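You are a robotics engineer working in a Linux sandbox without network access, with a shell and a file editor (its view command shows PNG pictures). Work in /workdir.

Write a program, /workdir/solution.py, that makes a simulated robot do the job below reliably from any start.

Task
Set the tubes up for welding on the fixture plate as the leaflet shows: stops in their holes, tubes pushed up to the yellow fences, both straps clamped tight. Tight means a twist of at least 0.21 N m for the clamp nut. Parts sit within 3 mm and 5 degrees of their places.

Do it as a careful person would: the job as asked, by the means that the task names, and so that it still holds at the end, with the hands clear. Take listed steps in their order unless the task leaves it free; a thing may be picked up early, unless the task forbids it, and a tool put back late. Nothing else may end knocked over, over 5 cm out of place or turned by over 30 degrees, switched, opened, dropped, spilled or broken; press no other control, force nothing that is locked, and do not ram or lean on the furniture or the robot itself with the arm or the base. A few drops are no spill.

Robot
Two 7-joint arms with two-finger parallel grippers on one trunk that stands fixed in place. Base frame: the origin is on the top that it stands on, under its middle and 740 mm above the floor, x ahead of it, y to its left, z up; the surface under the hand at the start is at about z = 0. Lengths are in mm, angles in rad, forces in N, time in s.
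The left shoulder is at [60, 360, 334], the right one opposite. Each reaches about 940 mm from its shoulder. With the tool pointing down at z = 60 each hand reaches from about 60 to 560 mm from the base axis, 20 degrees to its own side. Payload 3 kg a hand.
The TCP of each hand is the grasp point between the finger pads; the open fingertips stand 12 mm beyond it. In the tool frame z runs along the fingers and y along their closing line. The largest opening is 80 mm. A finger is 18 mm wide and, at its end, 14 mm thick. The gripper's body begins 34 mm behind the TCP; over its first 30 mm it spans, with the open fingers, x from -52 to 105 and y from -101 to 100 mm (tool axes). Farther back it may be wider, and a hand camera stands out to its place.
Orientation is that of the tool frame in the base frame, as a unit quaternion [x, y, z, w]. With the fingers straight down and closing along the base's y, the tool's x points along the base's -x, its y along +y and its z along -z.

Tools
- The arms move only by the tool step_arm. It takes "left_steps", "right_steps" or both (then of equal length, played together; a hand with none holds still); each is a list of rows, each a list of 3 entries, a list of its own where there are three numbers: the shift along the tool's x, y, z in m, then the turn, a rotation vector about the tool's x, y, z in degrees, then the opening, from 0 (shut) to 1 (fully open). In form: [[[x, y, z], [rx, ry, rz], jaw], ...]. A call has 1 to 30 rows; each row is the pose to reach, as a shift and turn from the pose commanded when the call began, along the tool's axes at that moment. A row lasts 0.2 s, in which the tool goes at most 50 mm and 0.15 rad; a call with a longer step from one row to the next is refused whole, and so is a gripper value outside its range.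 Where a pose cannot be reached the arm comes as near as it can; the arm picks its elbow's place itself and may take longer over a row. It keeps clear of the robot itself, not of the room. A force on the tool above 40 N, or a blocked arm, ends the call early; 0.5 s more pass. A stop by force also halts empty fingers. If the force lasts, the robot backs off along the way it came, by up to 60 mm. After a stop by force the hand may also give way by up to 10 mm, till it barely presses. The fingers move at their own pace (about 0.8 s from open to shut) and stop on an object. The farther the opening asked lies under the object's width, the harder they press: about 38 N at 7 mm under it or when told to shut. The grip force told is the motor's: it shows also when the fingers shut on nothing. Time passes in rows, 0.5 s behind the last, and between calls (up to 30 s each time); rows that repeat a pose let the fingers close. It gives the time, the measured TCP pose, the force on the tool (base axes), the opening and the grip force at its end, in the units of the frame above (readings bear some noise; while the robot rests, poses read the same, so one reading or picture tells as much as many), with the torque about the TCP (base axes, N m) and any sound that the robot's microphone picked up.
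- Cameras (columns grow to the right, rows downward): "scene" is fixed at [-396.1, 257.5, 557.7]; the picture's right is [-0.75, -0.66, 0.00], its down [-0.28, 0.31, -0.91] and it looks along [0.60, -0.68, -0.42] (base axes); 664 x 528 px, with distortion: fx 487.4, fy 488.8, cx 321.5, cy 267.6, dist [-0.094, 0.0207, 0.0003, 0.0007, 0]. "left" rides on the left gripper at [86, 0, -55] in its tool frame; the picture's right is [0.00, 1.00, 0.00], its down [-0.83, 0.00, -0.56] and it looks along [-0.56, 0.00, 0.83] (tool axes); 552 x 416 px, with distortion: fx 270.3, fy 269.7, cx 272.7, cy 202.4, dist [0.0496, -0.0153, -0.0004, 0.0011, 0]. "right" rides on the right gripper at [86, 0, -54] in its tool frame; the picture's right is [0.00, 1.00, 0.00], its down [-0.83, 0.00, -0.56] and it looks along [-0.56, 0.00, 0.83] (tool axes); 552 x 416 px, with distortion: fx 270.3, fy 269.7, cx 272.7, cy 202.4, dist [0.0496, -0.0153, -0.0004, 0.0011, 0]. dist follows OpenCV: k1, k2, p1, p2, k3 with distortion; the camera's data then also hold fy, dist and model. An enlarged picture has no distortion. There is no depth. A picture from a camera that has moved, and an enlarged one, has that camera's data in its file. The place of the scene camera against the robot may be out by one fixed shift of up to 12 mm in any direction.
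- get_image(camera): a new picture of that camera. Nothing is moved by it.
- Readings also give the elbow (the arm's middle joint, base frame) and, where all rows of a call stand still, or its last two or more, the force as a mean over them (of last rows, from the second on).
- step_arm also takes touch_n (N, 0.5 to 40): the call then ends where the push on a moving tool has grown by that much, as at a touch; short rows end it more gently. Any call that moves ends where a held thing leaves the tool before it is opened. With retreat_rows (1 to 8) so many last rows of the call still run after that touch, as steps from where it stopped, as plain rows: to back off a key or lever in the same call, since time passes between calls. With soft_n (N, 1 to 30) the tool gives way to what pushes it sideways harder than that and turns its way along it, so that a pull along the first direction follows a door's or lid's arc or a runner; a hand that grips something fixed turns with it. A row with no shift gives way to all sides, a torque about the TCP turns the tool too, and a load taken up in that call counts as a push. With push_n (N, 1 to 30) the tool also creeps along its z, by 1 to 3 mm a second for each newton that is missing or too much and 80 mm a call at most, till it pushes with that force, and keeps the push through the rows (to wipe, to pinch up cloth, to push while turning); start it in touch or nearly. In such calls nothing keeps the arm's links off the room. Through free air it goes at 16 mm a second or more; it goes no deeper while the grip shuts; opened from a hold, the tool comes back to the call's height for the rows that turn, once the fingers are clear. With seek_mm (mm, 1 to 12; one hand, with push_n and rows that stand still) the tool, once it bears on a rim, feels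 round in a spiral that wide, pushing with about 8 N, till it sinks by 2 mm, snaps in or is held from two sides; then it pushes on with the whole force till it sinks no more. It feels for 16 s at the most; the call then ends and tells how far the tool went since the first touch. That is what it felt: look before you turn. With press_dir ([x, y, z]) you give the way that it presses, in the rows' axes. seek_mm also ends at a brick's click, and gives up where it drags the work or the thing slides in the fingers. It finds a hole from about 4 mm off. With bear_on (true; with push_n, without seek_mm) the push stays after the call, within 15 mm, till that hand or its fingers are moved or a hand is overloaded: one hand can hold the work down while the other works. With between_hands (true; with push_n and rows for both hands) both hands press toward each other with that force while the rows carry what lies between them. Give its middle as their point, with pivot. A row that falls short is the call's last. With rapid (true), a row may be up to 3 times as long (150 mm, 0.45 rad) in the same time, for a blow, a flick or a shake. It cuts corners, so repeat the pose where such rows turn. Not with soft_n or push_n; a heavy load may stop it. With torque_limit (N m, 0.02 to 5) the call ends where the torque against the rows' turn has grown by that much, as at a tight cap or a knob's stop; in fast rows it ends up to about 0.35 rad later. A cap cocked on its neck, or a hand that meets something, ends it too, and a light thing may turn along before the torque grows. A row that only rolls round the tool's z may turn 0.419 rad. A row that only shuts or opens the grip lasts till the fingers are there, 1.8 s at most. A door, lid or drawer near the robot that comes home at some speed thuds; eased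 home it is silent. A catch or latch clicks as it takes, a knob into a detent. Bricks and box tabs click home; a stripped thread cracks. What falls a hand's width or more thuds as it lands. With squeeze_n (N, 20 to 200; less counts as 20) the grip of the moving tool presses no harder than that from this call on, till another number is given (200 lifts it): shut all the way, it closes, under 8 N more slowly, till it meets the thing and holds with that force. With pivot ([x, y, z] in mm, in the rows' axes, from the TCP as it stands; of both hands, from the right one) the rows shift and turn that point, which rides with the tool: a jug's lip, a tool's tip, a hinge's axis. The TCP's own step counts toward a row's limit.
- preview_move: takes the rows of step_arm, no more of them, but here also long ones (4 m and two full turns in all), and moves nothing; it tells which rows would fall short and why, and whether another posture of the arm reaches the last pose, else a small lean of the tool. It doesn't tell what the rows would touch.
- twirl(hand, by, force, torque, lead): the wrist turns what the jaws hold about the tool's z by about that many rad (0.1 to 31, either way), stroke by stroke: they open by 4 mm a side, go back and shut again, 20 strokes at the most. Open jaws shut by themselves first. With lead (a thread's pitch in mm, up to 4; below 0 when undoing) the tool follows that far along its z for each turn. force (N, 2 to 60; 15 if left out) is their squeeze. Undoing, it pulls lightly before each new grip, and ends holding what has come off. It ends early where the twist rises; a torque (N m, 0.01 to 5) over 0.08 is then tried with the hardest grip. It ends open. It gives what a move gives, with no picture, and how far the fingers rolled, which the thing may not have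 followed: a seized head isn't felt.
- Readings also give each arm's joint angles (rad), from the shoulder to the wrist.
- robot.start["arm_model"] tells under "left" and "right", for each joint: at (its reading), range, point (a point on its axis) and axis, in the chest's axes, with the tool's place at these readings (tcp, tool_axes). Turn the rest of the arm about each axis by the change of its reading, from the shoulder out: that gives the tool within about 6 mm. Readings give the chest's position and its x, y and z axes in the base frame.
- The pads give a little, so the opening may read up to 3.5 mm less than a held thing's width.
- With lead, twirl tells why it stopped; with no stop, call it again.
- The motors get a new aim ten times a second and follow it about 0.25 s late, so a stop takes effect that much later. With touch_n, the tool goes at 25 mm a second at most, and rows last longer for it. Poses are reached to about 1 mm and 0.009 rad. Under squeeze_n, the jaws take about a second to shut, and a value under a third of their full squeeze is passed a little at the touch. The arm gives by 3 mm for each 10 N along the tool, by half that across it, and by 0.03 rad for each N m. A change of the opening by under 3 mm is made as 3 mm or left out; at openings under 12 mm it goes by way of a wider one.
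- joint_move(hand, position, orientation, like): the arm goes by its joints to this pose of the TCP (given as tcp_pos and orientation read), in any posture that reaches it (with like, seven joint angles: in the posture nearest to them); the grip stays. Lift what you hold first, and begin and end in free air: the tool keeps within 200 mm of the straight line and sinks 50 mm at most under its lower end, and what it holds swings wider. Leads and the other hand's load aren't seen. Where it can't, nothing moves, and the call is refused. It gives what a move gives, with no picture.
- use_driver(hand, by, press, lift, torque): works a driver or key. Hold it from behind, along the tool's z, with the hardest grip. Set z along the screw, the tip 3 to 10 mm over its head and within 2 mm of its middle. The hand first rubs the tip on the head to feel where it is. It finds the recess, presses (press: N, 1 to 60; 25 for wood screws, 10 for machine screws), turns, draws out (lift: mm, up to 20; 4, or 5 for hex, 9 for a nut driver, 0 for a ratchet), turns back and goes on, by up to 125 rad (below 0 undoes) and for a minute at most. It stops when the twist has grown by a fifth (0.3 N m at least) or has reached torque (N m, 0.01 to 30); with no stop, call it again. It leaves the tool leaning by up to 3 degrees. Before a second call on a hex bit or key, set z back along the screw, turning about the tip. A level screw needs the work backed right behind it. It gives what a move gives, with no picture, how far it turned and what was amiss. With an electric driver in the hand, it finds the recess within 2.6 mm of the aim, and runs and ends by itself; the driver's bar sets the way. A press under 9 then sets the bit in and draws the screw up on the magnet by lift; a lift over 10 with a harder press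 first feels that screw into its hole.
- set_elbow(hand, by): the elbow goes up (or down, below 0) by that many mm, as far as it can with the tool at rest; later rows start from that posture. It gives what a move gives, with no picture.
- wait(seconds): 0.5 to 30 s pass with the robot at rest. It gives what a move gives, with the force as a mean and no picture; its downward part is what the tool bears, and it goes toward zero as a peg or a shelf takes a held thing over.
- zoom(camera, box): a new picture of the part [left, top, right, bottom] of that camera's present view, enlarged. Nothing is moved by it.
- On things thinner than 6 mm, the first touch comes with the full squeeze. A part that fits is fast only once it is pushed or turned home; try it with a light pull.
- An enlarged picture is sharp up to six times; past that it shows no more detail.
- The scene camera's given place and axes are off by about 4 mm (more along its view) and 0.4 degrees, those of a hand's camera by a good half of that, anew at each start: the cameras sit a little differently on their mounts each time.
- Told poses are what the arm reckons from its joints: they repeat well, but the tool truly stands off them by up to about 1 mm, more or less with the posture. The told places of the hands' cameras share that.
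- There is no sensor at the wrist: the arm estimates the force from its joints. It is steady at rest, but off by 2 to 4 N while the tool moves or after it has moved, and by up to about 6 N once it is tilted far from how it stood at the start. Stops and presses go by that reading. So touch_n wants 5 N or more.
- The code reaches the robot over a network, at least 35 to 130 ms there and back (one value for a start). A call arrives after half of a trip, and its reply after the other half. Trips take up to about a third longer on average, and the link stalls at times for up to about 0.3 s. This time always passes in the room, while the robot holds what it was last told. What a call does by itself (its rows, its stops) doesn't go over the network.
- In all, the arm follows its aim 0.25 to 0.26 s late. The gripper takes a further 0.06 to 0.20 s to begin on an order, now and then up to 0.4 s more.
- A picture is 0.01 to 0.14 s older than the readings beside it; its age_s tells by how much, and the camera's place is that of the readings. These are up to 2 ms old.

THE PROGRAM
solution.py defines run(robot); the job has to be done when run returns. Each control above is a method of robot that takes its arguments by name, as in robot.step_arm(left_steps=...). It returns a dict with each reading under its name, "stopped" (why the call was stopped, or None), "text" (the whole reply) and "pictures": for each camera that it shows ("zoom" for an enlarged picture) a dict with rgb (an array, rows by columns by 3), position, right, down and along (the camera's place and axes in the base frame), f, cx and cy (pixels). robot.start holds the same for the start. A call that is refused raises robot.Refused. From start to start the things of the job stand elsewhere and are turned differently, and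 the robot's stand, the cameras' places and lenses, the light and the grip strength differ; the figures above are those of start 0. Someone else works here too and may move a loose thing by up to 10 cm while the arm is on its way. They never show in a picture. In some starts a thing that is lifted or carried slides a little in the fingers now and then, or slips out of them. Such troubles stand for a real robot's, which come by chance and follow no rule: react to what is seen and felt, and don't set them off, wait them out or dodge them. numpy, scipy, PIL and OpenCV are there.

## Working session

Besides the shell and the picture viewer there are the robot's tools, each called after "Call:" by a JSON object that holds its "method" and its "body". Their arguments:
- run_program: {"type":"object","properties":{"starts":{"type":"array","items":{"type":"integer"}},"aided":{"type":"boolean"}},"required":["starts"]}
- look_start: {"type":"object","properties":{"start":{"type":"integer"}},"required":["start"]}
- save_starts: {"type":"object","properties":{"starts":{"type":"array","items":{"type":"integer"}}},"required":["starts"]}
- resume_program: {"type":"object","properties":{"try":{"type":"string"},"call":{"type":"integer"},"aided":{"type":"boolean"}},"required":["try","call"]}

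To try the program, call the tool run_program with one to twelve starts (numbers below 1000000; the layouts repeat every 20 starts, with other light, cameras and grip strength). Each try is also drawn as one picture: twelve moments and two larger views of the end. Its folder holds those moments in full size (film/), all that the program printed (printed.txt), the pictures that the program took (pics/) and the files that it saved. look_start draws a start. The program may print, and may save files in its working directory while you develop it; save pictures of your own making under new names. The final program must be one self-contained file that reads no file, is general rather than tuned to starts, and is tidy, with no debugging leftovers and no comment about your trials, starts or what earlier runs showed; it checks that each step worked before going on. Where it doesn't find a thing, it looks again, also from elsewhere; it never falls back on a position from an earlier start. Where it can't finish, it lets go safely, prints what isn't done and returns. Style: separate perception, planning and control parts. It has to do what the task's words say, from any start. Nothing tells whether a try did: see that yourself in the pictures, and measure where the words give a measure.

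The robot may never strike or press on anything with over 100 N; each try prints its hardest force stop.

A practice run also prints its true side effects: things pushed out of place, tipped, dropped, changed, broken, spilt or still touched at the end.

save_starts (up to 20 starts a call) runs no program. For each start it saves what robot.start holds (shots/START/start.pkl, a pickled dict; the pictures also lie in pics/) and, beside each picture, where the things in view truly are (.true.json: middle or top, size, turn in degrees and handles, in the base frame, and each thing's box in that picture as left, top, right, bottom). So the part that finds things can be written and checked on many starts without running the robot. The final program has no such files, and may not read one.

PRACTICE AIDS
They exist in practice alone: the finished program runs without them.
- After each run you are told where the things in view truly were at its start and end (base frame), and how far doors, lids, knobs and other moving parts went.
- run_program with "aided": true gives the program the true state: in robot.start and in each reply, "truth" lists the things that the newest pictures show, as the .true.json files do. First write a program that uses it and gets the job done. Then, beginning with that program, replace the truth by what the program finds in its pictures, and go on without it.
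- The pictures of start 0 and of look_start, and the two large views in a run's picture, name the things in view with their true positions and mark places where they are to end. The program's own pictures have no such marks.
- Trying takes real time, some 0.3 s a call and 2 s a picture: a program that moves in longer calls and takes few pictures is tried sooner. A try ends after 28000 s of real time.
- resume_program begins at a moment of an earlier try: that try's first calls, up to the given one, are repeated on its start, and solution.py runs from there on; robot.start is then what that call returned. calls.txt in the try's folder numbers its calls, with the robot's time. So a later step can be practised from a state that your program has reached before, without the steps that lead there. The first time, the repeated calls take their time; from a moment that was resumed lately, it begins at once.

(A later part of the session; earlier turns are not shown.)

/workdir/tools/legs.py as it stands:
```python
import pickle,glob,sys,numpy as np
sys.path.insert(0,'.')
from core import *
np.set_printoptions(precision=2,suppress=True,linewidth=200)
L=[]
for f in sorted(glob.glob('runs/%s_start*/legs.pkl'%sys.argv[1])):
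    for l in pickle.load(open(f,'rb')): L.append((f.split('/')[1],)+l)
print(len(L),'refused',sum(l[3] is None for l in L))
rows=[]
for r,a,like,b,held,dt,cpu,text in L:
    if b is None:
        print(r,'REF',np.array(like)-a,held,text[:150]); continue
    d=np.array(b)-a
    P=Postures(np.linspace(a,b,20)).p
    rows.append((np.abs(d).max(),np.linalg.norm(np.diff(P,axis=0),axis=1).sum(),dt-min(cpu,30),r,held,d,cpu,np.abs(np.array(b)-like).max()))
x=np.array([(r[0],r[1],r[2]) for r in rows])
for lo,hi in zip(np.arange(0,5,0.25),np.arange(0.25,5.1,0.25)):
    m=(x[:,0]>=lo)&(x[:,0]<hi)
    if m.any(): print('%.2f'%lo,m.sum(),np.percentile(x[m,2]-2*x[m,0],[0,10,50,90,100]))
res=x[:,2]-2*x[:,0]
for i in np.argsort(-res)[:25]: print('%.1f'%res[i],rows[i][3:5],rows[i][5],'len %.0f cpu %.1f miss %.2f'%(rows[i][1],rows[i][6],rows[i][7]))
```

Call:
{"method": "run_program", "body": {"starts": [240,243,244,246,248,250,252,254,255,256,258,259]}}

```text
start 240: the program ran to its end; ended at 874 s after 494 calls; force stops 0; side effects: wf strap0 is still touched; picture: runs/052_start240/film.png
truly, at the start (base frame, mm): long tube middle [454.0, -92.0, 13.0], turned 9.0 degrees; long tube middle [318.0, -186.0, 13.0], turned 1.0 degrees; short tube middle [404.0, -257.0, 13.0], turned -177.0 degrees; short tube middle [515.0, -806.0, 13.0], turned 179.0 degrees; round stop middle [87.0, -527.0, 17.0], turned -150.0 degrees; round stop middle [168.0, -803.0, 17.0], turned -122.0 degrees; round stop middle [37.0, -731.0, 17.0], turned -91.0 degrees; round stop middle [163.0, -556.0, 17.0], turned -136.0 degrees; round stop middle [93.0, -780.0, 17.0], turned 41.0 degrees; round stop middle [68.0, -592.0, 17.0], turned -51.0 degrees; clamp strap middle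 [458.0, -704.0, 6.0], turned -85.0 degrees; clamp strap middle [415.0, -752.0, 6.0], turned -92.0 degrees; clamp nut middle [491.0, -436.0, 6.0], turned -119.0 degrees; clamp nut middle [472.0, -543.0, 6.0], turned 152.0 degrees; rubber glide middle [486.0, -6.0, 6.0], turned -90.0 degrees; rubber glide middle [486.0, 66.0, 6.0], turned -90.0 degrees
truly, at the end (base frame, mm): long tube middle [390.0, -465.0, 33.0], turned -90.0 degrees; long tube middle [241.0, -465.0, 33.0], turned 90.0 degrees; short tube middle [316.0, -440.0, 33.0], turned 0.0 degrees; short tube middle [316.0, -340.0, 33.0], turned 180.0 degrees; short tube middle [316.0, -590.0, 33.0], turned 0.0 degrees; round stop middle [315.0, -615.0, 26.0], turned -73.0 degrees; round stop middle [315.0, -415.0, 26.0], turned 22.0 degrees; round stop middle [215.0, -365.0, 26.0], turned 44.0 degrees; round stop middle [315.0, -565.0, 26.0], turned 74.0 degrees; round stop middle [315.0, -465.0, 26.0], turned -66.0 degrees; clamp strap middle [314.0, -515.0, 105.0], turned 90.0 degrees; clamp strap middle [315.0, -364.0, 51.0], turned 90.0 degrees; clamp nut middle [491.0, -436.0, 6.0], turned -119.0 degrees; stop block middle [260.0, -765.0, 9.0], turned -90.0 degrees; welding leaflet middle [632.0, -449.0, 133.0], turned -89.0 degrees; upturned stool frame middle [335.0, 315.0, 60.0], turned -90.0 degrees
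Looking again: the long tube is not in the fingers.
Looking again: the strap sits askew in the fingers.
Once more: the strap cannot be set down in this grip.
Once more: the strap cannot be set down in this grip.
Once more: the strap cannot be set down in this grip.
The job is not finished: the hand cannot get free.
Not done: put in (strap), check (strap), put in (nut), tighten (nut), put in (nut), tighten (nut), check (nut).
The hand stays as it is: the strap cannot be set down in this grip.

start 243: the program ran to its end; ended at 1936 s after 1005 calls; force stops 0; side effects: none; picture: runs/052_start243/film.png
truly, at the start (base frame, mm): long tube middle [443.0, 79.0, 13.0], turned -2.0 degrees; long tube middle [472.0, -50.0, 13.0], turned -7.0 degrees; short tube middle [158.0, -92.0, 13.0], turned -14.0 degrees; short tube middle [493.0, -260.0, 13.0], turned 69.0 degrees; short tube middle [370.0, -725.0, 13.0], turned -176.0 degrees; round stop middle [99.0, -710.0, 17.0], turned -94.0 degrees; round stop middle [169.0, -373.0, 17.0], turned 69.0 degrees; round stop middle [450.0, -452.0, 17.0], turned 46.0 degrees; clamp strap middle [439.0, -554.0, 6.0], turned -91.0 degrees; clamp strap middle [411.0, -603.0, 6.0], turned -89.0 degrees; clamp nut middle [490.0, -681.0, 6.0], turned 6.0 degrees; clamp nut middle [506.0, -503.0, 6.0], turned 158.0 degrees; welding leaflet middle [645.0, -382.0, 133.0], turned -89.0 degrees; rubber glide middle [486.0, 144.0, 6.0], turned -90.0 degrees
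truly, at the end (base frame, mm): long tube middle [241.0, -315.0, 33.0], turned -90.0 degrees; long tube middle [390.0, -315.0, 33.0], turned -90.0 degrees; short tube middle [316.0, -190.0, 33.0], turned 0.0 degrees; short tube middle [316.0, -290.0, 33.0], turned -180.0 degrees; short tube middle [316.0, -440.0, 33.0], turned 180.0 degrees; round stop middle [215.0, -215.0, 26.0], turned -101.0 degrees; round stop middle [315.0, -315.0, 26.0], turned 85.0 degrees; round stop middle [315.0, -265.0, 26.0], turned -107.0 degrees; round stop middle [215.0, -415.0, 26.0], turned 18.0 degrees; round stop middle [315.0, -415.0, 26.0], turned 75.0 degrees; round stop middle [315.0, -465.0, 26.0], turned 38.0 degrees; clamp strap middle [315.0, -365.0, 51.0], turned -90.0 degrees; clamp strap middle [315.0, -215.0, 51.0], turned -90.0 degrees; clamp nut middle [315.0, -365.0, 63.0], turned -43.0 degrees; clamp nut middle [315.0, -215.0, 63.0], turned -178.0 degrees; stop block middle [260.0, -615.0, 9.0], turned -90.0 degrees
Looking again: the long tube is not in the fingers.
Looking again: the short tube is not in the fingers.
Looking again: the short tube is not in the fingers.
The tubes are set up and both straps are clamped.

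start 244: the program ran to its end; ended at 1394 s after 696 calls; force stops 0; side effects: none; picture: runs/052_start244/film.png
truly, at the start (base frame, mm): long tube middle [341.0, -199.0, 13.0], turned -5.0 degrees; long tube middle [365.0, -260.0, 13.0], turned 0.0 degrees; short tube middle [297.0, -352.0, 13.0], turned 8.0 degrees; short tube middle [484.0, -421.0, 13.0], turned -94.0 degrees; short tube middle [478.0, -823.0, 13.0], turned 9.0 degrees; round stop middle [165.0, -470.0, 17.0], turned 124.0 degrees; round stop middle [442.0, -677.0, 17.0], turned -75.0 degrees; round stop middle [583.0, -907.0, 17.0], turned 21.0 degrees; round stop middle [100.0, -530.0, 17.0], turned 119.0 degrees; round stop middle [96.0, -789.0, 17.0], turned -29.0 degrees; round stop middle [418.0, -982.0, 17.0], turned 156.0 degrees; clamp strap middle [266.0, -755.0, 6.0], turned -90.0 degrees; clamp strap middle [93.0, -656.0, 6.0], turned 12.0 degrees; clamp nut middle [448.0, -323.0, 6.0], turned -10.0 degrees; clamp nut middle [490.0, -581.0, 6.0], turned 43.0 degrees; rubber glide middle [486.0, -34.0, 6.0], turned -90.0 degrees
truly, at the end (base frame, mm): long tube middle [241.0, -565.0, 33.0], turned -90.0 degrees; long tube middle [390.0, -565.0, 33.0], turned -90.0 degrees; short tube middle [316.0, -440.0, 33.0], turned -180.0 degrees; short tube middle [316.0, -689.0, 33.0], turned -180.0 degrees; short tube middle [316.0, -540.0, 33.0], turned 180.0 degrees; round stop middle [315.0, -565.0, 26.0], turned 19.0 degrees; round stop middle [215.0, -665.0, 26.0], turned -75.0 degrees; round stop middle [315.0, -665.0, 26.0], turned 126.0 degrees; round stop middle [315.0, -515.0, 26.0], turned -122.0 degrees; round stop middle [215.0, -465.0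, 26.0], turned 105.0 degrees; round stop middle [315.0, -715.0, 26.0], turned -83.0 degrees; clamp strap middle [314.0, -615.0, 51.0], turned -90.0 degrees; clamp strap middle [315.0, -465.0, 51.0], turned 91.0 degrees; clamp nut middle [315.0, -465.0, 63.0], turned -28.0 degrees; clamp nut middle [315.0, -615.0, 63.0], turned -20.0 degrees; stop block middle [260.0, -865.0, 9.0], turned -90.0 degrees
The tubes are set up and both straps are clamped.

start 246: the program ran to its end; ended at 1436 s after 710 calls; force stops 0; side effects: none; picture: runs/052_start246/film.png
truly, at the start (base frame, mm): long tube middle [308.0, -92.0, 13.0], turned -5.0 degrees; long tube middle [277.0, -167.0, 13.0], turned -176.0 degrees; short tube middle [343.0, -259.0, 13.0], turned 145.0 degrees; short tube middle [477.0, -391.0, 13.0], turned 56.0 degrees; short tube middle [110.0, -775.0, 13.0], turned 142.0 degrees; round stop middle [560.0, -742.0, 17.0], turned 32.0 degrees; round stop middle [335.0, -711.0, 17.0], turned 22.0 degrees; round stop middle [221.0, -881.0, 17.0], turned -41.0 degrees; round stop middle [499.0, -692.0, 17.0], turned -125.0 degrees; round stop middle [398.0, -711.0, 17.0], turned -71.0 degrees; round stop middle [151.0, -484.0, 17.0], turned -16.0 degrees; clamp strap middle [445.0, -634.0, 6.0], turned -1.0 degrees; clamp strap middle [438.0, -824.0, 6.0], turned -71.0 degrees; clamp nut middle [495.0, -494.0, 6.0], turned 4.0 degrees; clamp nut middle [508.0, -628.0, 6.0], turned 115.0 degrees; rubber glide middle [486.0, -6.0, 6.0], turned -90.0 degrees
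truly, at the end (base frame, mm): long tube middle [390.0, -465.0, 33.0], turned -90.0 degrees; long tube middle [241.0, -465.0, 33.0], turned 90.0 degrees; short tube middle [316.0, -340.0, 33.0], turned 0.0 degrees; short tube middle [316.0, -590.0, 33.0], turned 180.0 degrees; short tube middle [316.0, -440.0, 33.0], turned 0.0 degrees; round stop middle [315.0, -565.0, 26.0], turned -43.0 degrees; round stop middle [215.0, -565.0, 26.0], turned 24.0 degrees; round stop middle [315.0, -615.0, 26.0], turned 78.0 degrees; round stop middle [315.0, -465.0, 26.0], turned -80.0 degrees; round stop middle [315.0, -415.0, 26.0], turned -41.0 degrees; round stop middle [215.0, -365.0, 26.0], turned -46.0 degrees; clamp strap middle [316.0, -365.0, 51.0], turned 90.0 degrees; clamp strap middle [315.0, -515.0, 51.0], turned -90.0 degrees; clamp nut middle [315.0, -365.0, 63.0], turned -134.0 degrees; clamp nut middle [315.0, -515.0, 63.0], turned 71.0 degrees; stop block middle [260.0, -765.0, 9.0], turned -90.0 degrees
Looking again: the strap at (445, -634) is no longer there.
The tubes are set up and both straps are clamped.

start 248: the program ran to its end; ended at 1594 s after 833 calls; force stops 0; side effects: none; picture: runs/052_start248/film.png
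truly, at the start (base frame, mm): long tube middle [274.0, -77.0, 13.0], turned -4.0 degrees; long tube middle [424.0, -150.0, 13.0], turned -1.0 degrees; short tube middle [203.0, -201.0, 13.0], turned -8.0 degrees; short tube middle [476.0, -257.0, 13.0], turned -90.0 degrees; short tube middle [517.0, -815.0, 13.0], turned 176.0 degrees; round stop middle [437.0, -503.0, 17.0], turned -78.0 degrees; round stop middle [468.0, -653.0, 17.0], turned 28.0 degrees; round stop middle [112.0, -798.0, 17.0], turned -98.0 degrees; round stop middle [96.0, -621.0, 17.0], turned -3.0 degrees; clamp strap middle [472.0, -713.0, 6.0], turned -87.0 degrees; clamp strap middle [412.0, -763.0, 6.0], turned -92.0 degrees; clamp nut middle [310.0, -255.0, 6.0], turned -17.0 degrees; clamp nut middle [450.0, -563.0, 6.0], turned -80.0 degrees; rubber glide middle [486.0, -6.0, 6.0], turned -90.0 degrees; rubber glide middle [414.0, -6.0, 6.0], turned -90.0 degrees; rubber glide middle [486.0, 66.0, 6.0], turned -90.0 degrees
truly, at the end (base frame, mm): long tube middle [241.0, -465.0, 33.0], turned -90.0 degrees; long tube middle [390.0, -465.0, 33.0], turned 90.0 degrees; short tube middle [316.0, -340.0, 33.0], turned 0.0 degrees; short tube middle [316.0, -441.0, 33.0], turned -180.0 degrees; short tube middle [316.0, -589.0, 33.0], turned 0.0 degrees; round stop middle [315.0, -615.0, 26.0], turned -49.0 degrees; round stop middle [315.0, -465.0, 26.0], turned 44.0 degrees; round stop middle [315.0, -565.0, 26.0], turned -68.0 degrees; round stop middle [215.0, -565.0, 26.0], turned 23.0 degrees; round stop middle [315.0, -415.0, 26.0], turned 28.0 degrees; round stop middle [215.0, -365.0, 26.0], turned -147.0 degrees; clamp strap middle [315.0, -515.0, 51.0], turned 90.0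 degrees; clamp strap middle [315.0, -365.0, 51.0], turned -90.0 degrees; clamp nut middle [315.0, -515.0, 63.0], turned -128.0 degrees; clamp nut middle [315.0, -365.0, 63.0], turned 141.0 degrees; stop block middle [260.0, -765.0, 9.0], turned -90.0 degrees
Looking again: the stop is not in the fingers.
Looking again: the short tube is not in the fingers.
Looking again: the strap sits askew in the fingers.
Looking again: the strap sits askew in the fingers.
The tubes are set up and both straps are clamped.

start 250: the program ran to its end; ended at 1547 s after 825 calls; force stops 0; side effects: none; picture: runs/052_start250/film.png
truly, at the start (base frame, mm): long tube middle [429.0, 5.0, 13.0], turned -7.0 degrees; long tube middle [340.0, -56.0, 13.0], turned 1.0 degrees; short tube middle [287.0, -143.0, 13.0], turned 154.0 degrees; short tube middle [508.0, -124.0, 13.0], turned -4.0 degrees; short tube middle [472.0, -710.0, 13.0], turned -11.0 degrees; round stop middle [354.0, -557.0, 17.0], turned 23.0 degrees; round stop middle [492.0, -502.0, 17.0], turned -165.0 degrees; round stop middle [150.0, -511.0, 12.0], turned 90.0 degrees; round stop middle [88.0, -591.0, 17.0], turned 11.0 degrees; round stop middle [150.0, -626.0, 17.0], turned -139.0 degrees; round stop middle [340.0, -699.0, 17.0], turned 93.0 degrees; clamp strap middle [433.0, -609.0, 6.0], turned -85.0 degrees; clamp strap middle [425.0, -656.0, 6.0], turned -90.0 degrees; clamp nut middle [486.0, -444.0, 6.0], turned 96.0 degrees; clamp nut middle [462.0, -245.0, 6.0], turned -161.0 degrees; stop block middle [260.0, -665.0, 9.0], turned -90.0 degrees
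truly, at the end (base frame, mm): long tube middle [241.0, -365.0, 33.0], turned 90.0 degrees; long tube middle [390.0, -366.0, 33.0], turned -90.0 degrees; short tube middle [316.0, -339.0, 33.0], turned 0.0 degrees; short tube middle [316.0, -240.0, 33.0], turned 0.0 degrees; short tube middle [316.0, -489.0, 33.0], turned 180.0 degrees; round stop middle [215.0, -465.0, 26.0], turned -157.0 degrees; round stop middle [215.0, -265.0, 26.0], turned 74.0 degrees; round stop middle [315.0, -515.0, 26.0], turned 45.0 degrees; round stop middle [315.0, -365.0, 26.0], turned -123.0 degrees; round stop middle [315.0, -315.0, 26.0], turned -109.0 degrees; round stop middle [315.0, -465.0, 26.0], turned 152.0 degrees; clamp strap middle [315.0, -415.0, 51.0], turned -90.0 degrees; clamp strap middle [314.0, -265.0, 51.0], turned 90.0 degrees; clamp nut middle [315.0, -415.0, 63.0], turned 117.0 degrees; clamp nut middle [315.0, -265.0, 63.0], turned 109.0 degrees; stop block middle [260.0, -665.0, 9.0], turned -90.0 degrees
Looking again: the short tube at (287, -142) is no longer there.
The tubes are set up and both straps are clamped.

start 252: the program ran to its end; ended at 1604 s after 863 calls; force stops 0; side effects: none; picture: runs/052_start252/film.png
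truly, at the start (base frame, mm): long tube middle [368.0, -2.0, 13.0], turned -5.0 degrees; long tube middle [365.0, -60.0, 13.0], turned 0.0 degrees; short tube middle [244.0, -129.0, 13.0], turned 22.0 degrees; short tube middle [435.0, -135.0, 13.0], turned 147.0 degrees; short tube middle [392.0, -700.0, 13.0], turned -1.0 degrees; round stop middle [343.0, -560.0, 17.0], turned -141.0 degrees; round stop middle [476.0, -747.0, 17.0], turned -174.0 degrees; clamp strap middle [425.0, -600.0, 6.0], turned -90.0 degrees; clamp strap middle [469.0, -653.0, 6.0], turned -91.0 degrees; clamp nut middle [498.0, -234.0, 6.0], turned 76.0 degrees; clamp nut middle [480.0, -454.0, 6.0], turned -165.0 degrees; rubber glide middle [486.0, 94.0, 6.0], turned -90.0 degrees; welding leaflet middle [640.0, -351.0, 133.0], turned -91.0 degrees; rubber glide middle [414.0, 94.0, 6.0], turned -90.0 degrees; rubber glide middle [486.0, 166.0, 6.0], turned -90.0 degrees; knurled foot middle [331.0, 94.0, 24.0], turned -90.0 degrees
truly, at the end (base frame, mm): long tube middle [241.0, -365.0, 33.0], turned -90.0 degrees; long tube middle [390.0, -366.0, 33.0], turned -90.0 degrees; short tube middle [316.0, -341.0, 33.0], turned 180.0 degrees; short tube middle [316.0, -240.0, 33.0], turned 0.0 degrees; short tube middle [316.0, -490.0, 33.0], turned 180.0 degrees; round stop middle [315.0, -515.0, 26.0], turned -77.0 degrees; round stop middle [215.0, -465.0, 26.0], turned 85.0 degrees; round stop middle [315.0, -465.0, 26.0], turned -122.0 degrees; round stop middle [215.0, -265.0, 26.0], turned 159.0 degrees; round stop middle [315.0, -315.0, 26.0], turned -138.0 degrees; round stop middle [315.0, -365.0, 26.0], turned -39.0 degrees; clamp strap middle [315.0, -416.0, 51.0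], turned -90.0 degrees; clamp strap middle [315.0, -265.0, 51.0], turned -90.0 degrees; clamp nut middle [315.0, -415.0, 63.0], turned 58.0 degrees; clamp nut middle [315.0, -265.0, 63.0], turned 119.0 degrees; stop block middle [260.0, -665.0, 9.0], turned -90.0 degrees
Looking again: the stop is not in the fingers.
Looking again: the stop is not in the fingers.
The tubes are set up and both straps are clamped.

start 254: the program ran to its end; ended at 1424 s after 726 calls; force stops 0; side effects: none; picture: runs/052_start254/film.png
truly, at the start (base frame, mm): long tube middle [268.0, -80.0, 13.0], turned -2.0 degrees; long tube middle [205.0, -151.0, 13.0], turned -8.0 degrees; short tube middle [267.0, -249.0, 13.0], turned -154.0 degrees; short tube middle [479.0, -347.0, 13.0], turned 66.0 degrees; short tube middle [490.0, -837.0, 13.0], turned -10.0 degrees; round stop middle [73.0, -869.0, 17.0], turned 178.0 degrees; round stop middle [381.0, -807.0, 17.0], turned 148.0 degrees; round stop middle [380.0, -749.0, 17.0], turned 33.0 degrees; round stop middle [233.0, -883.0, 17.0], turned -66.0 degrees; round stop middle [228.0, -661.0, 17.0], turned -55.0 degrees; round stop middle [169.0, -573.0, 17.0], turned -132.0 degrees; clamp strap middle [418.0, -695.0, 6.0], turned -90.0 degrees; clamp strap middle [107.0, -738.0, 6.0], turned 30.0 degrees; clamp nut middle [487.0, -523.0, 6.0], turned -20.0 degrees; clamp nut middle [493.0, -595.0, 6.0], turned -95.0 degrees; rubber glide middle [486.0, -6.0, 6.0], turned -90.0 degrees
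truly, at the end (base frame, mm): long tube middle [241.0, -465.0, 33.0], turned 90.0 degrees; long tube middle [390.0, -466.0, 33.0], turned -90.0 degrees; short tube middle [316.0, -441.0, 33.0], turned 180.0 degrees; short tube middle [316.0, -340.0, 33.0], turned 180.0 degrees; short tube middle [316.0, -589.0, 33.0], turned 180.0 degrees; round stop middle [315.0, -565.0, 26.0], turned -47.0 degrees; round stop middle [315.0, -465.0, 26.0], turned -98.0 degrees; round stop middle [315.0, -415.0, 26.0], turned -177.0 degrees; round stop middle [315.0, -615.0, 26.0], turned 54.0 degrees; round stop middle [215.0, -365.0, 26.0], turned -10.0 degrees; round stop middle [215.0, -565.0, 26.0], turned -132.0 degrees; clamp strap middle [314.0, -515.0, 51.0], turned 90.0 degrees; clamp strap middle [314.0, -365.0, 51.0], turned -90.0 degrees; clamp nut middle [315.0, -365.0, 63.0], turned -137.0 degrees; clamp nut middle [315.0, -515.0, 63.0], turned -109.0 degrees; stop block middle [260.0, -765.0, 9.0], turned -90.0 degrees
The tubes are set up and both straps are clamped.

start 255: the program ran to its end; ended at 1933 s after 1034 calls; force stops 1, the hardest at 40 N; side effects: none; picture: runs/052_start255/film.png
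truly, at the start (base frame, mm): long tube middle [336.0, 3.0, 13.0], turned -6.0 degrees; long tube middle [428.0, -91.0, 13.0], turned 1.0 degrees; short tube middle [153.0, -152.0, 13.0], turned 51.0 degrees; short tube middle [494.0, -232.0, 13.0], turned -93.0 degrees; short tube middle [392.0, -731.0, 13.0], turned 164.0 degrees; round stop middle [27.0, -670.0, 17.0], turned 55.0 degrees; round stop middle [438.0, -497.0, 17.0], turned 86.0 degrees; round stop middle [492.0, -499.0, 17.0], turned -7.0 degrees; round stop middle [433.0, -583.0, 17.0], turned 92.0 degrees; round stop middle [469.0, -430.0, 12.0], turned -98.0 degrees; clamp strap middle [103.0, -578.0, 6.0], turned -6.0 degrees; clamp strap middle [413.0, -647.0, 6.0], turned -82.0 degrees; clamp nut middle [501.0, -438.0, 6.0], turned -108.0 degrees; clamp nut middle [497.0, -360.0, 6.0], turned -158.0 degrees; welding leaflet middle [644.0, -345.0, 133.0], turned -89.0 degrees; rubber glide middle [486.0, 94.0, 6.0], turned -90.0 degrees
truly, at the end (base frame, mm): long tube middle [390.0, -365.0, 33.0], turned 90.0 degrees; long tube middle [241.0, -365.0, 33.0], turned 90.0 degrees; short tube middle [316.0, -240.0, 33.0], turned 180.0 degrees; short tube middle [316.0, -489.0, 33.0], turned 0.0 degrees; short tube middle [316.0, -339.0, 33.0], turned 0.0 degrees; round stop middle [215.0, -265.0, 26.0], turned 126.0 degrees; round stop middle [215.0, -465.0, 26.0], turned -113.0 degrees; round stop middle [315.0, -365.0, 26.0], turned 116.0 degrees; round stop middle [315.0, -315.0, 26.0], turned 25.0 degrees; round stop middle [315.0, -465.0, 26.0], turned 127.0 degrees; round stop middle [315.0, -515.0, 26.0], turned -93.0 degrees; clamp strap middle [314.0, -415.0, 51.0], turned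 -90.0 degrees; clamp strap middle [315.0, -265.0, 51.0], turned -90.0 degrees; clamp nut middle [315.0, -415.0, 63.0], turned -77.0 degrees; clamp nut middle [315.0, -265.0, 63.0], turned 126.0 degrees; stop block middle [260.0, -665.0, 9.0], turned -90.0 degrees
Looking again: the stop at (433, -583) is no longer there.
Looking again: the short tube at (407, -682) is no longer there.
Looking again: the short tube is not in the fingers.
Looking again: the short tube is not in the fingers.
The tubes are set up and both straps are clamped.

start 256: the program ran to its end; ended at 1395 s after 736 calls; force stops 0; side effects: none; picture: runs/052_start256/film.png
truly, at the start (base frame, mm): long tube middle [300.0, 104.0, 13.0], turned 3.0 degrees; long tube middle [347.0, 46.0, 13.0], turned 1.0 degrees; short tube middle [115.0, -78.0, 13.0], turned -17.0 degrees; short tube middle [466.0, -88.0, 13.0], turned 97.0 degrees; short tube middle [453.0, -613.0, 13.0], turned 180.0 degrees; round stop middle [466.0, -360.0, 17.0], turned -94.0 degrees; round stop middle [338.0, -457.0, 17.0], turned -57.0 degrees; round stop middle [60.0, -579.0, 17.0], turned -48.0 degrees; round stop middle [399.0, -658.0, 17.0], turned -145.0 degrees; clamp strap middle [419.0, -511.0, 6.0], turned -93.0 degrees; clamp strap middle [414.0, -569.0, 6.0], turned -89.0 degrees; clamp nut middle [496.0, -422.0, 6.0], turned -22.0 degrees; clamp nut middle [473.0, -272.0, 6.0], turned -20.0 degrees; stop block middle [260.0, -565.0, 9.0], turned -90.0 degrees; welding leaflet middle [644.0, -237.0, 133.0], turned -91.0 degrees; rubber glide middle [486.0, 194.0, 6.0], turned -90.0 degrees
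truly, at the end (base frame, mm): long tube middle [241.0, -265.0, 33.0], turned -90.0 degrees; long tube middle [390.0, -265.0, 33.0], turned -90.0 degrees; short tube middle [316.0, -240.0, 33.0], turned 0.0 degrees; short tube middle [316.0, -140.0, 33.0], turned 180.0 degrees; short tube middle [316.0, -390.0, 33.0], turned 0.0 degrees; round stop middle [215.0, -165.0, 26.0], turned -50.0 degrees; round stop middle [315.0, -215.0, 26.0], turned -117.0 degrees; round stop middle [315.0, -415.0, 26.0], turned -45.0 degrees; round stop middle [315.0, -265.0, 26.0], turned 11.0 degrees; round stop middle [315.0, -365.0, 26.0], turned 20.0 degrees; round stop middle [215.0, -365.0, 26.0], turned 31.0 degrees; clamp strap middle [314.0, -165.0, 51.0], turned 90.0 degrees; clamp strap middle [316.0, -315.0, 51.0], turned -90.0 degrees; clamp nut middle [315.0, -315.0, 63.0], turned 14.0 degrees; clamp nut middle [315.0, -165.0, 63.0], turned -129.0 degrees; stop block middle [260.0, -565.0, 9.0], turned -90.0 degrees
The tubes are set up and both straps are clamped.

start 258: the program ran to its end; ended at 1922 s after 1015 calls; force stops 2, the hardest at 40 N; side effects: none; picture: runs/052_start258/film.png
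truly, at the start (base frame, mm): long tube middle [374.0, 4.0, 13.0], turned 1.0 degrees; long tube middle [294.0, -54.0, 13.0], turned 0.0 degrees; short tube middle [237.0, -153.0, 13.0], turned -157.0 degrees; short tube middle [423.0, -328.0, 13.0], turned -109.0 degrees; short tube middle [352.0, -716.0, 13.0], turned -1.0 degrees; round stop middle [411.0, -512.0, 17.0], turned -92.0 degrees; round stop middle [345.0, -581.0, 12.0], turned -1.0 degrees; round stop middle [400.0, -557.0, 17.0], turned 22.0 degrees; round stop middle [369.0, -656.0, 17.0], turned -157.0 degrees; round stop middle [296.0, -595.0, 17.0], turned -54.0 degrees; clamp strap middle [443.0, -603.0, 6.0], turned 91.0 degrees; clamp strap middle [430.0, -761.0, 6.0], turned -89.0 degrees; clamp nut middle [438.0, -177.0, 6.0], turned 94.0 degrees; clamp nut middle [438.0, -438.0, 6.0], turned -103.0 degrees; welding leaflet middle [580.0, -356.0, 133.0], turned -93.0 degrees; rubber glide middle [436.0, 94.0, 6.0], turned -90.0 degrees
truly, at the end (base frame, mm): long tube middle [191.0, -365.0, 33.0], turned 90.0 degrees; long tube middle [340.0, -365.0, 33.0], turned 90.0 degrees; short tube middle [265.0, -240.0, 33.0], turned 0.0 degrees; short tube middle [266.0, -340.0, 33.0], turned -1.0 degrees; short tube middle [266.0, -490.0, 33.0], turned 180.0 degrees; round stop middle [265.0, -465.0, 26.0], turned -154.0 degrees; round stop middle [265.0, -515.0, 26.0], turned 147.0 degrees; round stop middle [165.0, -465.0, 26.0], turned -5.0 degrees; round stop middle [265.0, -365.0, 26.0], turned -143.0 degrees; round stop middle [165.0, -265.0, 26.0], turned 127.0 degrees; round stop middle [265.0, -315.0, 26.0], turned 36.0 degrees; clamp strap middle [265.0, -265.0, 51.0], turned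 -90.0 degrees; clamp strap middle [265.0, -414.0, 51.0], turned 90.0 degrees; clamp nut middle [265.0, -415.0, 63.0], turned -154.0 degrees; clamp nut middle [265.0, -265.0, 63.0], turned -35.0 degrees; stop block middle [210.0, -665.0, 9.0], turned -90.0 degrees
Looking again: the stop at (411, -511) is no longer there.
Planning anew: there is less room for the hand than it seemed.
Looking again: the nut sits askew in the fingers.
Looking again: the nut sits askew in the fingers.
The tubes are set up and both straps are clamped.

start 259: the program ran to its end; ended at 1690 s after 857 calls; force stops 2, the hardest at 40 N; side effects: none; picture: runs/052_start259/film.png
truly, at the start (base frame, mm): long tube middle [469.0, -81.0, 13.0], turned 0.0 degrees; long tube middle [231.0, -180.0, 13.0], turned -15.0 degrees; short tube middle [293.0, -270.0, 13.0], turned 5.0 degrees; short tube middle [446.0, -225.0, 13.0], turned 8.0 degrees; short tube middle [394.0, -848.0, 13.0], turned 165.0 degrees; round stop middle [270.0, -661.0, 17.0], turned -70.0 degrees; round stop middle [137.0, -619.0, 17.0], turned -23.0 degrees; round stop middle [210.0, -877.0, 17.0], turned -74.0 degrees; round stop middle [143.0, -435.0, 12.0], turned 93.0 degrees; round stop middle [623.0, -782.0, 17.0], turned -128.0 degrees; round stop middle [137.0, -794.0, 17.0], turned -163.0 degrees; clamp strap middle [423.0, -688.0, 6.0], turned -95.0 degrees; clamp strap middle [462.0, -760.0, 6.0], turned -87.0 degrees; clamp nut middle [475.0, -449.0, 6.0], turned -176.0 degrees; clamp nut middle [458.0, -526.0, 6.0], turned 73.0 degrees; rubber glide middle [486.0, -6.0, 6.0], turned -90.0 degrees
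truly, at the end (base frame, mm): long tube middle [241.0, -465.0, 33.0], turned -90.0 degrees; long tube middle [390.0, -465.0, 33.0], turned -90.0 degrees; short tube middle [316.0, -439.0, 33.0], turned 0.0 degrees; short tube middle [316.0, -340.0, 33.0], turned -180.0 degrees; short tube middle [316.0, -590.0, 33.0], turned 0.0 degrees; round stop middle [215.0, -365.0, 26.0], turned -25.0 degrees; round stop middle [315.0, -415.0, 26.0], turned 7.0 degrees; round stop middle [315.0, -565.0, 26.0], turned 77.0 degrees; round stop middle [315.0, -615.0, 26.0], turned 120.0 degrees; round stop middle [315.0, -465.0, 26.0], turned -142.0 degrees; round stop middle [215.0, -565.0, 26.0], turned -28.0 degrees; clamp strap middle [314.0, -514.0, 51.0], turned 90.0 degrees; clamp strap middle [316.0, -366.0, 51.0], turned -90.0 degrees; clamp nut middle [315.0, -365.0, 63.0], turned -101.0 degrees; clamp nut middle [315.0, -515.0, 63.0], turned -105.0 degrees; stop block middle [260.0, -765.0, 9.0], turned -90.0 degrees
Looking again: the short tube at (409, -786) is no longer there.
The tubes are set up and both straps are clamped.
```

```bash
cd /workdir && export OMP_NUM_THREADS=1 && tail -32 runs/052_start240/log.txt | cut -c1-220; python3 tools/legs.py 052 | head -12; cat src/70_lookout.py; cat tools/dv.py
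```

```text
 772 shove {} 0.0 the long tube at (240, -468) [-0.01  3.95 -0.  ] (238,-629,38.7 y-179 p0) cost 1.2
 781   descend gap -0.0 off [-0.27  0.24] cmd [-1.01  0.18 -0.25] deg 0.41 F [ 0.7 -1.5  1.4] 
 783   play True [ 238.2  -614.78   39.83] want [ 237.58 -614.36   38.66] F [-0.2 -4.   5.5] 
 789   settle v62 long tube m 1.00 s 0.88 d [ 0.05 -0.05  0.  ] at [ 240.33 -464.1    32.16] e 1.00
 789   shift [-0.03  0.33]
 789   inspect v62 long tube [-0.42 -0.38  0.  ] deg 0.08
 804   shift [-0.23  0.02]
 804   shift [-0.01  0.42]
 804   shift [0.27 0.11]
 804   review v65 True lo(-0.5,-0.5,0.0) lo(-0.4,-0.2,0.0) sh(0.2,-0.4,0.3) sh(0.2,-0.2,0.2) sh(0.4,0.7,0.0)
 804 == put_in strap [-50.   0.  31.] ck13
 804 pick the strap at (93, -647) cost 0.0 0.3 0.2 (93,-647,13.7 y89 p0) -> (314,-365,58.7 y0 p0) open 38.0 38.0
 817   settle v66 strap m 1.00 s 1.00 d [ 0.54 -0.61  0.  ] at [  93.55 -647.85    5.66] e 1.00
 822   descend gap -0.4 off [0.2  0.01] cmd [-0.28  0.19 -0.22] deg 0.12 F [ 1.5 -1.   2.1] 
 825   picked w 21.4 F [ 0.  -1.2 -0.5]
 835   swing True [-1.15  0.02  0.98  2.93  0.85 -0.31 -1.62] [-0.93  0.02  0.76  2.93  0.86 -0.32 -1.62] None
 839   held v67 m 1.00 s 0.61 d [ 0.13 -0.41  0.26] deg [-0.02  0.11  0.04] e 1.00
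 839   shift [-0.3   0.11]
 846   descend gap 0.8 off [0.14 0.13] cmd [ 0.24 -0.25  0.78] deg 0.53 F [ 1.1 -1.   0.1] 
 849 == put_in strap [ -50. -150.   31.] ck14
 849 pick the strap at (458, -704) cost 0.0 0.4 0.7 (458,-704,13.7 y5 p0) -> (314,-515,58.7 y179 p0) open 38.0 38.0
 853   settle v68 strap m 1.00 s 1.00 d [-0.25  1.04 -0.  ] at [ 457.6  -702.85    5.66] e 1.00
 858   descend gap -0.5 off [-0.63  0.25] cmd [-0.48 -0.44  0.22] deg 0.33 F [ 1.4  0.3 -0.4] 
 862   picked w 21.4 F [ 0.  -2.3 -2.3]
 874   held v69 m 0.42 s 0.59 d [-0.53 -0.29  0.28] deg [-0.02  0.06  0.08] e 0.12
 874 PRINT Looking again: the strap sits askew in the fingers.
 874 PRINT Once more: the strap cannot be set down in this grip.
 874 PRINT Once more: the strap cannot be set down in this grip.
 874 PRINT Once more: the strap cannot be set down in this grip.
 874 PRINT The job is not finished: the hand cannot get free.
 874 PRINT Not done: put in (strap), check (strap), put in (nut), tighten (nut), put in (nut), tighten (nut), check (nut).
 874 PRINT The hand stays as it is: the strap cannot be set down in this grip.
2825 refused 8
052_start250 REF [ 0.45 -0.32 -0.12  0.13 -1.07  0.82  1.26] None it found no way there; nothing moved
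052_start256 REF [ 0.15  0.29 -0.06 -0.24  3.06  1.6   0.22] None it found no way there; nothing moved
052_start258 REF [ 0.26 -0.6  -0.47 -0.05  0.    0.74 -0.01] None it found no way there; nothing moved
052_start258 REF [ 0.15 -0.3  -0.25 -0.03 -0.    0.38  0.01] None it found no way there; nothing moved
052_start258 REF [ 0.09 -0.16 -0.14 -0.01 -0.01  0.19  0.01] None it found no way there; nothing moved
052_start258 REF [ 0.11 -0.11 -0.11 -0.01 -0.02  0.11  0.07] None it found no way there; nothing moved
052_start258 REF [ 0.11 -0.09 -0.09 -0.01 -0.02  0.07  0.1 ] None it found no way there; nothing moved
052_start259 REF [ 0.15 -0.31 -0.    0.33 -2.45  0.99 -3.7 ] None it found no way there; nothing moved
0.00 263 [0.54 0.62 0.72 0.87 1.66]
0.25 821 [0.32 0.46 0.57 0.77 1.83]
0.50 505 [0.2  0.3  0.43 0.66 1.47]


# ======================================================================================
# The job: looking round
# ======================================================================================

ANYTHING_ON_THE_BENCH = block((-2000, 2000), (-2000, 2000), (0, TALLEST))
ANY_LOW_THING = block((-2000, 2000), (-2000, 2000), (0, 70))
SURVEY_SHIFTS = ((0, 0), (-50, 45), (25, 85), (-85, 0))
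CLOSE_PITCHES = (26, 14, 34)
CALIBRATION_VIEWS = ((0, 30, 200), (-90, 30, 250), (180, 20, 230), (90, 0, 190), (0, 0, 190),
                     (-90, 0, 190))      # yaw and pitch in degrees, distance


class Lookout:
    """Takes the hand camera round and keeps the scene up to date."""

    def __init__(self, hand, planner):
        self.hand, self.planner, self.scene = hand, planner, planner.scene

    def view(self, point, distance, yaws, pitches, solids):
        """A list of one view of the point, or of none if the camera cannot get there."""
        station = self.planner.viewing(np.array(point, float), distance, yaws, pitches, solids)
        if station is None:
            return []
        try:
            self.hand.travel(station, solids)
        except Misfit:
            return []
        return [self.hand.look()]

    def high_view(self, x, y, yaw, height=450):
        scene = self.scene
        solids = (scene.solids() + [ANY_LOW_THING] if scene.parts
                  else wall_solids(scene.bench) + [ANYTHING_ON_THE_BENCH])
        return self.view((x, y, 0), height, (yaw, yaw + 45, yaw - 45), (34, 22, 10), solids)

    def find_fixture(self):
        """Until the walls are seen, only the room that the arm takes up counts as free."""
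        arm = Postures(self.hand.joints)
        x, y, _, radius = np.hstack([arm.link_balls(), arm.on_tool(COARSE_HAND_BALLS)])[0].T
        self.scene.bench = np.array([(0, max(*(x + radius), 650)), (min(*(y - radius), -600), 0)])
        views = []
        for x, y in ((280, -400), (280, -250), (330, -470), (280, -50)):
            views += self.high_view(x, y, 0, 480)
            self.scene.plate = find_plate(views[-1:])
            if self.scene.plate:
                return views[-1:]
        raise Trouble("the fixture plate is not to be seen")

    def sweep(self, views, exploring=False, shift=(0, 0)):
        """Adds views from above that cover the job's share of the bench."""
        x, y, _ = self.scene.plate((-85, -110, 0))
        for stand in range(len(views), 6):
            if exploring:
                self.scene.bench = find_bench(views)
            (_, back), (right, _) = self.scene.bench
            stands = [(x, y, 0), (x, right + 190, 0), (x + 240, y, 180),
                      (back - 190, right + 170, 180), (back - 190, y + 400, 180),
                      (x - 40, y + 400, 0)]
            views += self.high_view(*(stands[stand] + np.r_[shift, 0]))
        return views

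    def first_survey(self):
        """Finds the fixed things, calibrates the camera on the plate, then finds the parts."""
        scene = self.scene
        views = self.sweep(self.find_fixture(), exploring=True)
        self.find_furniture(views)
        close = [view for yaw, pitch, distance in CALIBRATION_VIEWS for view in self.view(
            scene.plate((-30, -125, 0)), distance, yaw + np.array([0, 30, -30]),
            (pitch, pitch + 15), scene.furniture + [ANY_LOW_THING])]
        self.hand.calibration, scene.plate = calibrate(views + close, scene.plate)
        self.find_furniture(views)
        self.take_stock(views)
        if not scene.is_complete:
            self.survey(1)

    def find_furniture(self, views):
        scene = self.scene
        scene.bench = find_bench(views)
        scene.furniture = fixture_solids(scene.plate) + wall_solids(scene.bench)
        scene.furniture += filter(None, [find_block(views, scene.plate)])
        scene.furniture += find_leaflets(views, scene.bench, scene.furniture + ROBOT_BASES)

    def take_stock(self, views):
        scene = self.scene
        scene.parts = [p for p in scene.parts if p.seat is not None] + find_parts(views, scene)
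        for tube, seat in itertools.product(scene.loose(LONG_TUBE), SEATS[LONG_TUBE]):
            if not scene.seated(seat) and np.less(scene.off_seat(tube, seat), (60, 25, 0.15)).all():
                tube.seat = seat
        scene.clutter = []
        scene.clutter = find_clutter(views, scene.bench, scene.solids()[1:] + ROBOT_BASES)
        scene.bare = find_bare_bench(views, scene)

    def survey(self, attempt=0):
        """Finds the parts anew, from further places as long as one is missing."""
        views = []
        for k in range(attempt, attempt + 2):
            views += self.sweep([], shift=SURVEY_SHIFTS[k % len(SURVEY_SHIFTS)])
            self.review_seats(views)
            self.take_stock(views)
            if self.scene.is_complete:
                return

    def review_seats(self, views):
        """Finds out which seats are taken; False if a part has left its seat."""
        scene, all_there = self.scene, True
        for kind, seat in ((kind, seat) for kind in KINDS for seat in SEATS[kind]):
            part = scene.seated(seat)
            if not part and kind is LONG_TUBE:
                continue
            place = scene.plate @ seat.shifted(THREAD_RUN * (kind is NUT) * UP)
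            fit = settle(part or Part(kind, place, seat), views, scene.solids(part), 5.0)
            if fit.seen < 0.35:
                continue
            if part and fit.match < (0.3 if kind is NUT else 0.55):
                scene.unseat(part)
                all_there = False
            elif part and not kind.is_round:
                if kind is LONG_TUBE and np.abs(fit.part.ends - part.ends).max() > 2.5:
                    scene.reopen(part)
                part.pose = fit.part.pose
            elif not part and fit.match > (0.35 if kind is NUT else 0.78) and np.less(
                    scene.off_seat(fit.part, seat), (5, 5, 0.1)).all():
                scene.parts.append(fit.part)
        return all_there

    def check_fixture(self):
        """Looks the fixture over from close by, for parts that are not down in their seats."""
        scene = self.scene
        views = [view for y, yaw in ((-35, 0), (-125, 180), (-165, 0))
                 for view in self.view(scene.plate((-50, y, 25)), 230,
                                       yaw + np.array([0, 30, -30, 180]), CLOSE_PITCHES,
                                       scene.solids())]
        for view in views:
            view.camera = view.camera.shifted(-plate_shift(view, scene))
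        for part in scene.parts:
            can_be_told = part.seat and part.kind is not NUT and len(views) > 1
            fit = can_be_told and unseated(part, views, scene)
            if fit:
                part.pose = fit.part.pose
                scene.unseat(part)
                raise Misfit(f"{part} is not down in its place")
        if not self.review_seats(views):
            raise Trouble("a part has left its place")

    def remeasure(self, part):
        """Corrects the poses of a part under the hand and of its neighbours."""
        views = [self.hand.look()]
        for other in sorted(self.scene.loose(), key=lambda p: p is part):
            if other is not part and clearance(part.balls[None], other.solids)[0] < 50:
                fit = fit_part(other, views, self.scene.solids(other), ON_A_LEVEL, 4.0)
                if fit.match > 0.8 and fit.seen > 0.6:
                    other.pose = fit.part.pose
        fit = settle(part, views, self.scene.solids(part))
        least = 0.25 if part.seat else 0.45 if part.kind is STOP else 0.6
        if fit.match < least or fit.seen < 0.15:
            raise Trouble(f"{part} is no longer there")
        part.pose = fit.part.pose

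    def measure_held(self, exactly):
        """Corrects the held part's pose in the hand, and returns the view."""
        hand = self.hand
        part = Part(hand.held.kind, hand.pose @ hand.held.pose)
        views = [hand.look()]
        fit = fit_held(part, views)
        if fit.match > (0.4 if part.kind is STOP else 0.5):
            hand.held.pose = hand.pose.inverse() @ fit.part.pose
        elif exactly:
            raise Trouble(f"the {part.kind.name} sits askew in the fingers")
        return views[0]

    def inspect(self, part):
        """Measures a part on the fixture from above."""
        yaws = np.degrees(part.pose.yaw) + np.array([90, -90, 60, -60, 120, -120, 0, 180])
        views = self.view(part.pose.p, 130 + part.kind.size[0] / 2.5, yaws, CLOSE_PITCHES,
                          self.scene.solids())
        if not views:
            raise Trouble(f"{part} cannot be looked at")
        fit = settle(part, views, self.scene.solids(part))
        if fit.match < 0.6:
            raise Trouble(f"{part} is not to be seen where it was put")
        part.pose = fit.part.pose.shifted(-plate_shift(views[0], self.scene))
import sys; sys.path.insert(0,'/workdir/tools')
from tp import *
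KN={k.name:k for k in KINDS}
def getv(run,n):
    d=pickle.load(open(glob.glob(f'/workdir/runs/{run}*')[0]+'/v%03d.pkl'%n,'rb'))
    v=View(d,Pose(d['tool_p'],d['tool_R']),d['q'],d['opening'],d['wood'],Calibration(d['mount'],d.get('offsets',np.zeros(7)))); v.d=d
    v.parts=[Part(KN[k],Pose(p,R),s or None) for k,p,R,s in d['parts']]
    v.plate=d['plate'] and Pose(*d['plate'])
    v.held=d['held'] and Part(KN[d['held'][0]],v.tool@Pose(*d['held'][1:]))
    return v
def big(v,parts,k=2):
    im=cv2.resize(v.rgb[:,:,::-1].clip(0,255).astype(np.uint8),None,fx=k,fy=k,interpolation=cv2.INTER_CUBIC)
    m=cv2.resize(v.open,None,fx=k,fy=k); im[(m>0.2)&(m<0.8)]=(255,0,255)
    for p,c in parts:
        for u in (v.project(part_edges(p,v.eye).points)+0.5)*k-0.5: cv2.circle(im,(int(u[0]+.5),int(u[1]+.5)),1,c,-1)
    return im
if __name__=='__main__':
    ims=[]
    for n in sys.argv[2:]:
        v=getv(sys.argv[1],int(n)); ims.append(cv2.resize(big(v,[(p,(0,255,0)) for p in v.parts]+([(v.held,(0,255,255))] if v.held else []),k=1 if len(sys.argv)>4 else 2),(552,416) if len(sys.argv)>4 else (828,624),interpolation=cv2.INTER_AREA))
    w=3 if len(ims)>4 else 2
    ims+=[ims[0]*0]*(-len(ims)%w)
    cv2.imwrite('/workdir/v/t.png',np.vstack([np.hstack(ims[i:i+w]) for i in range(0,len(ims),w)]))
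```

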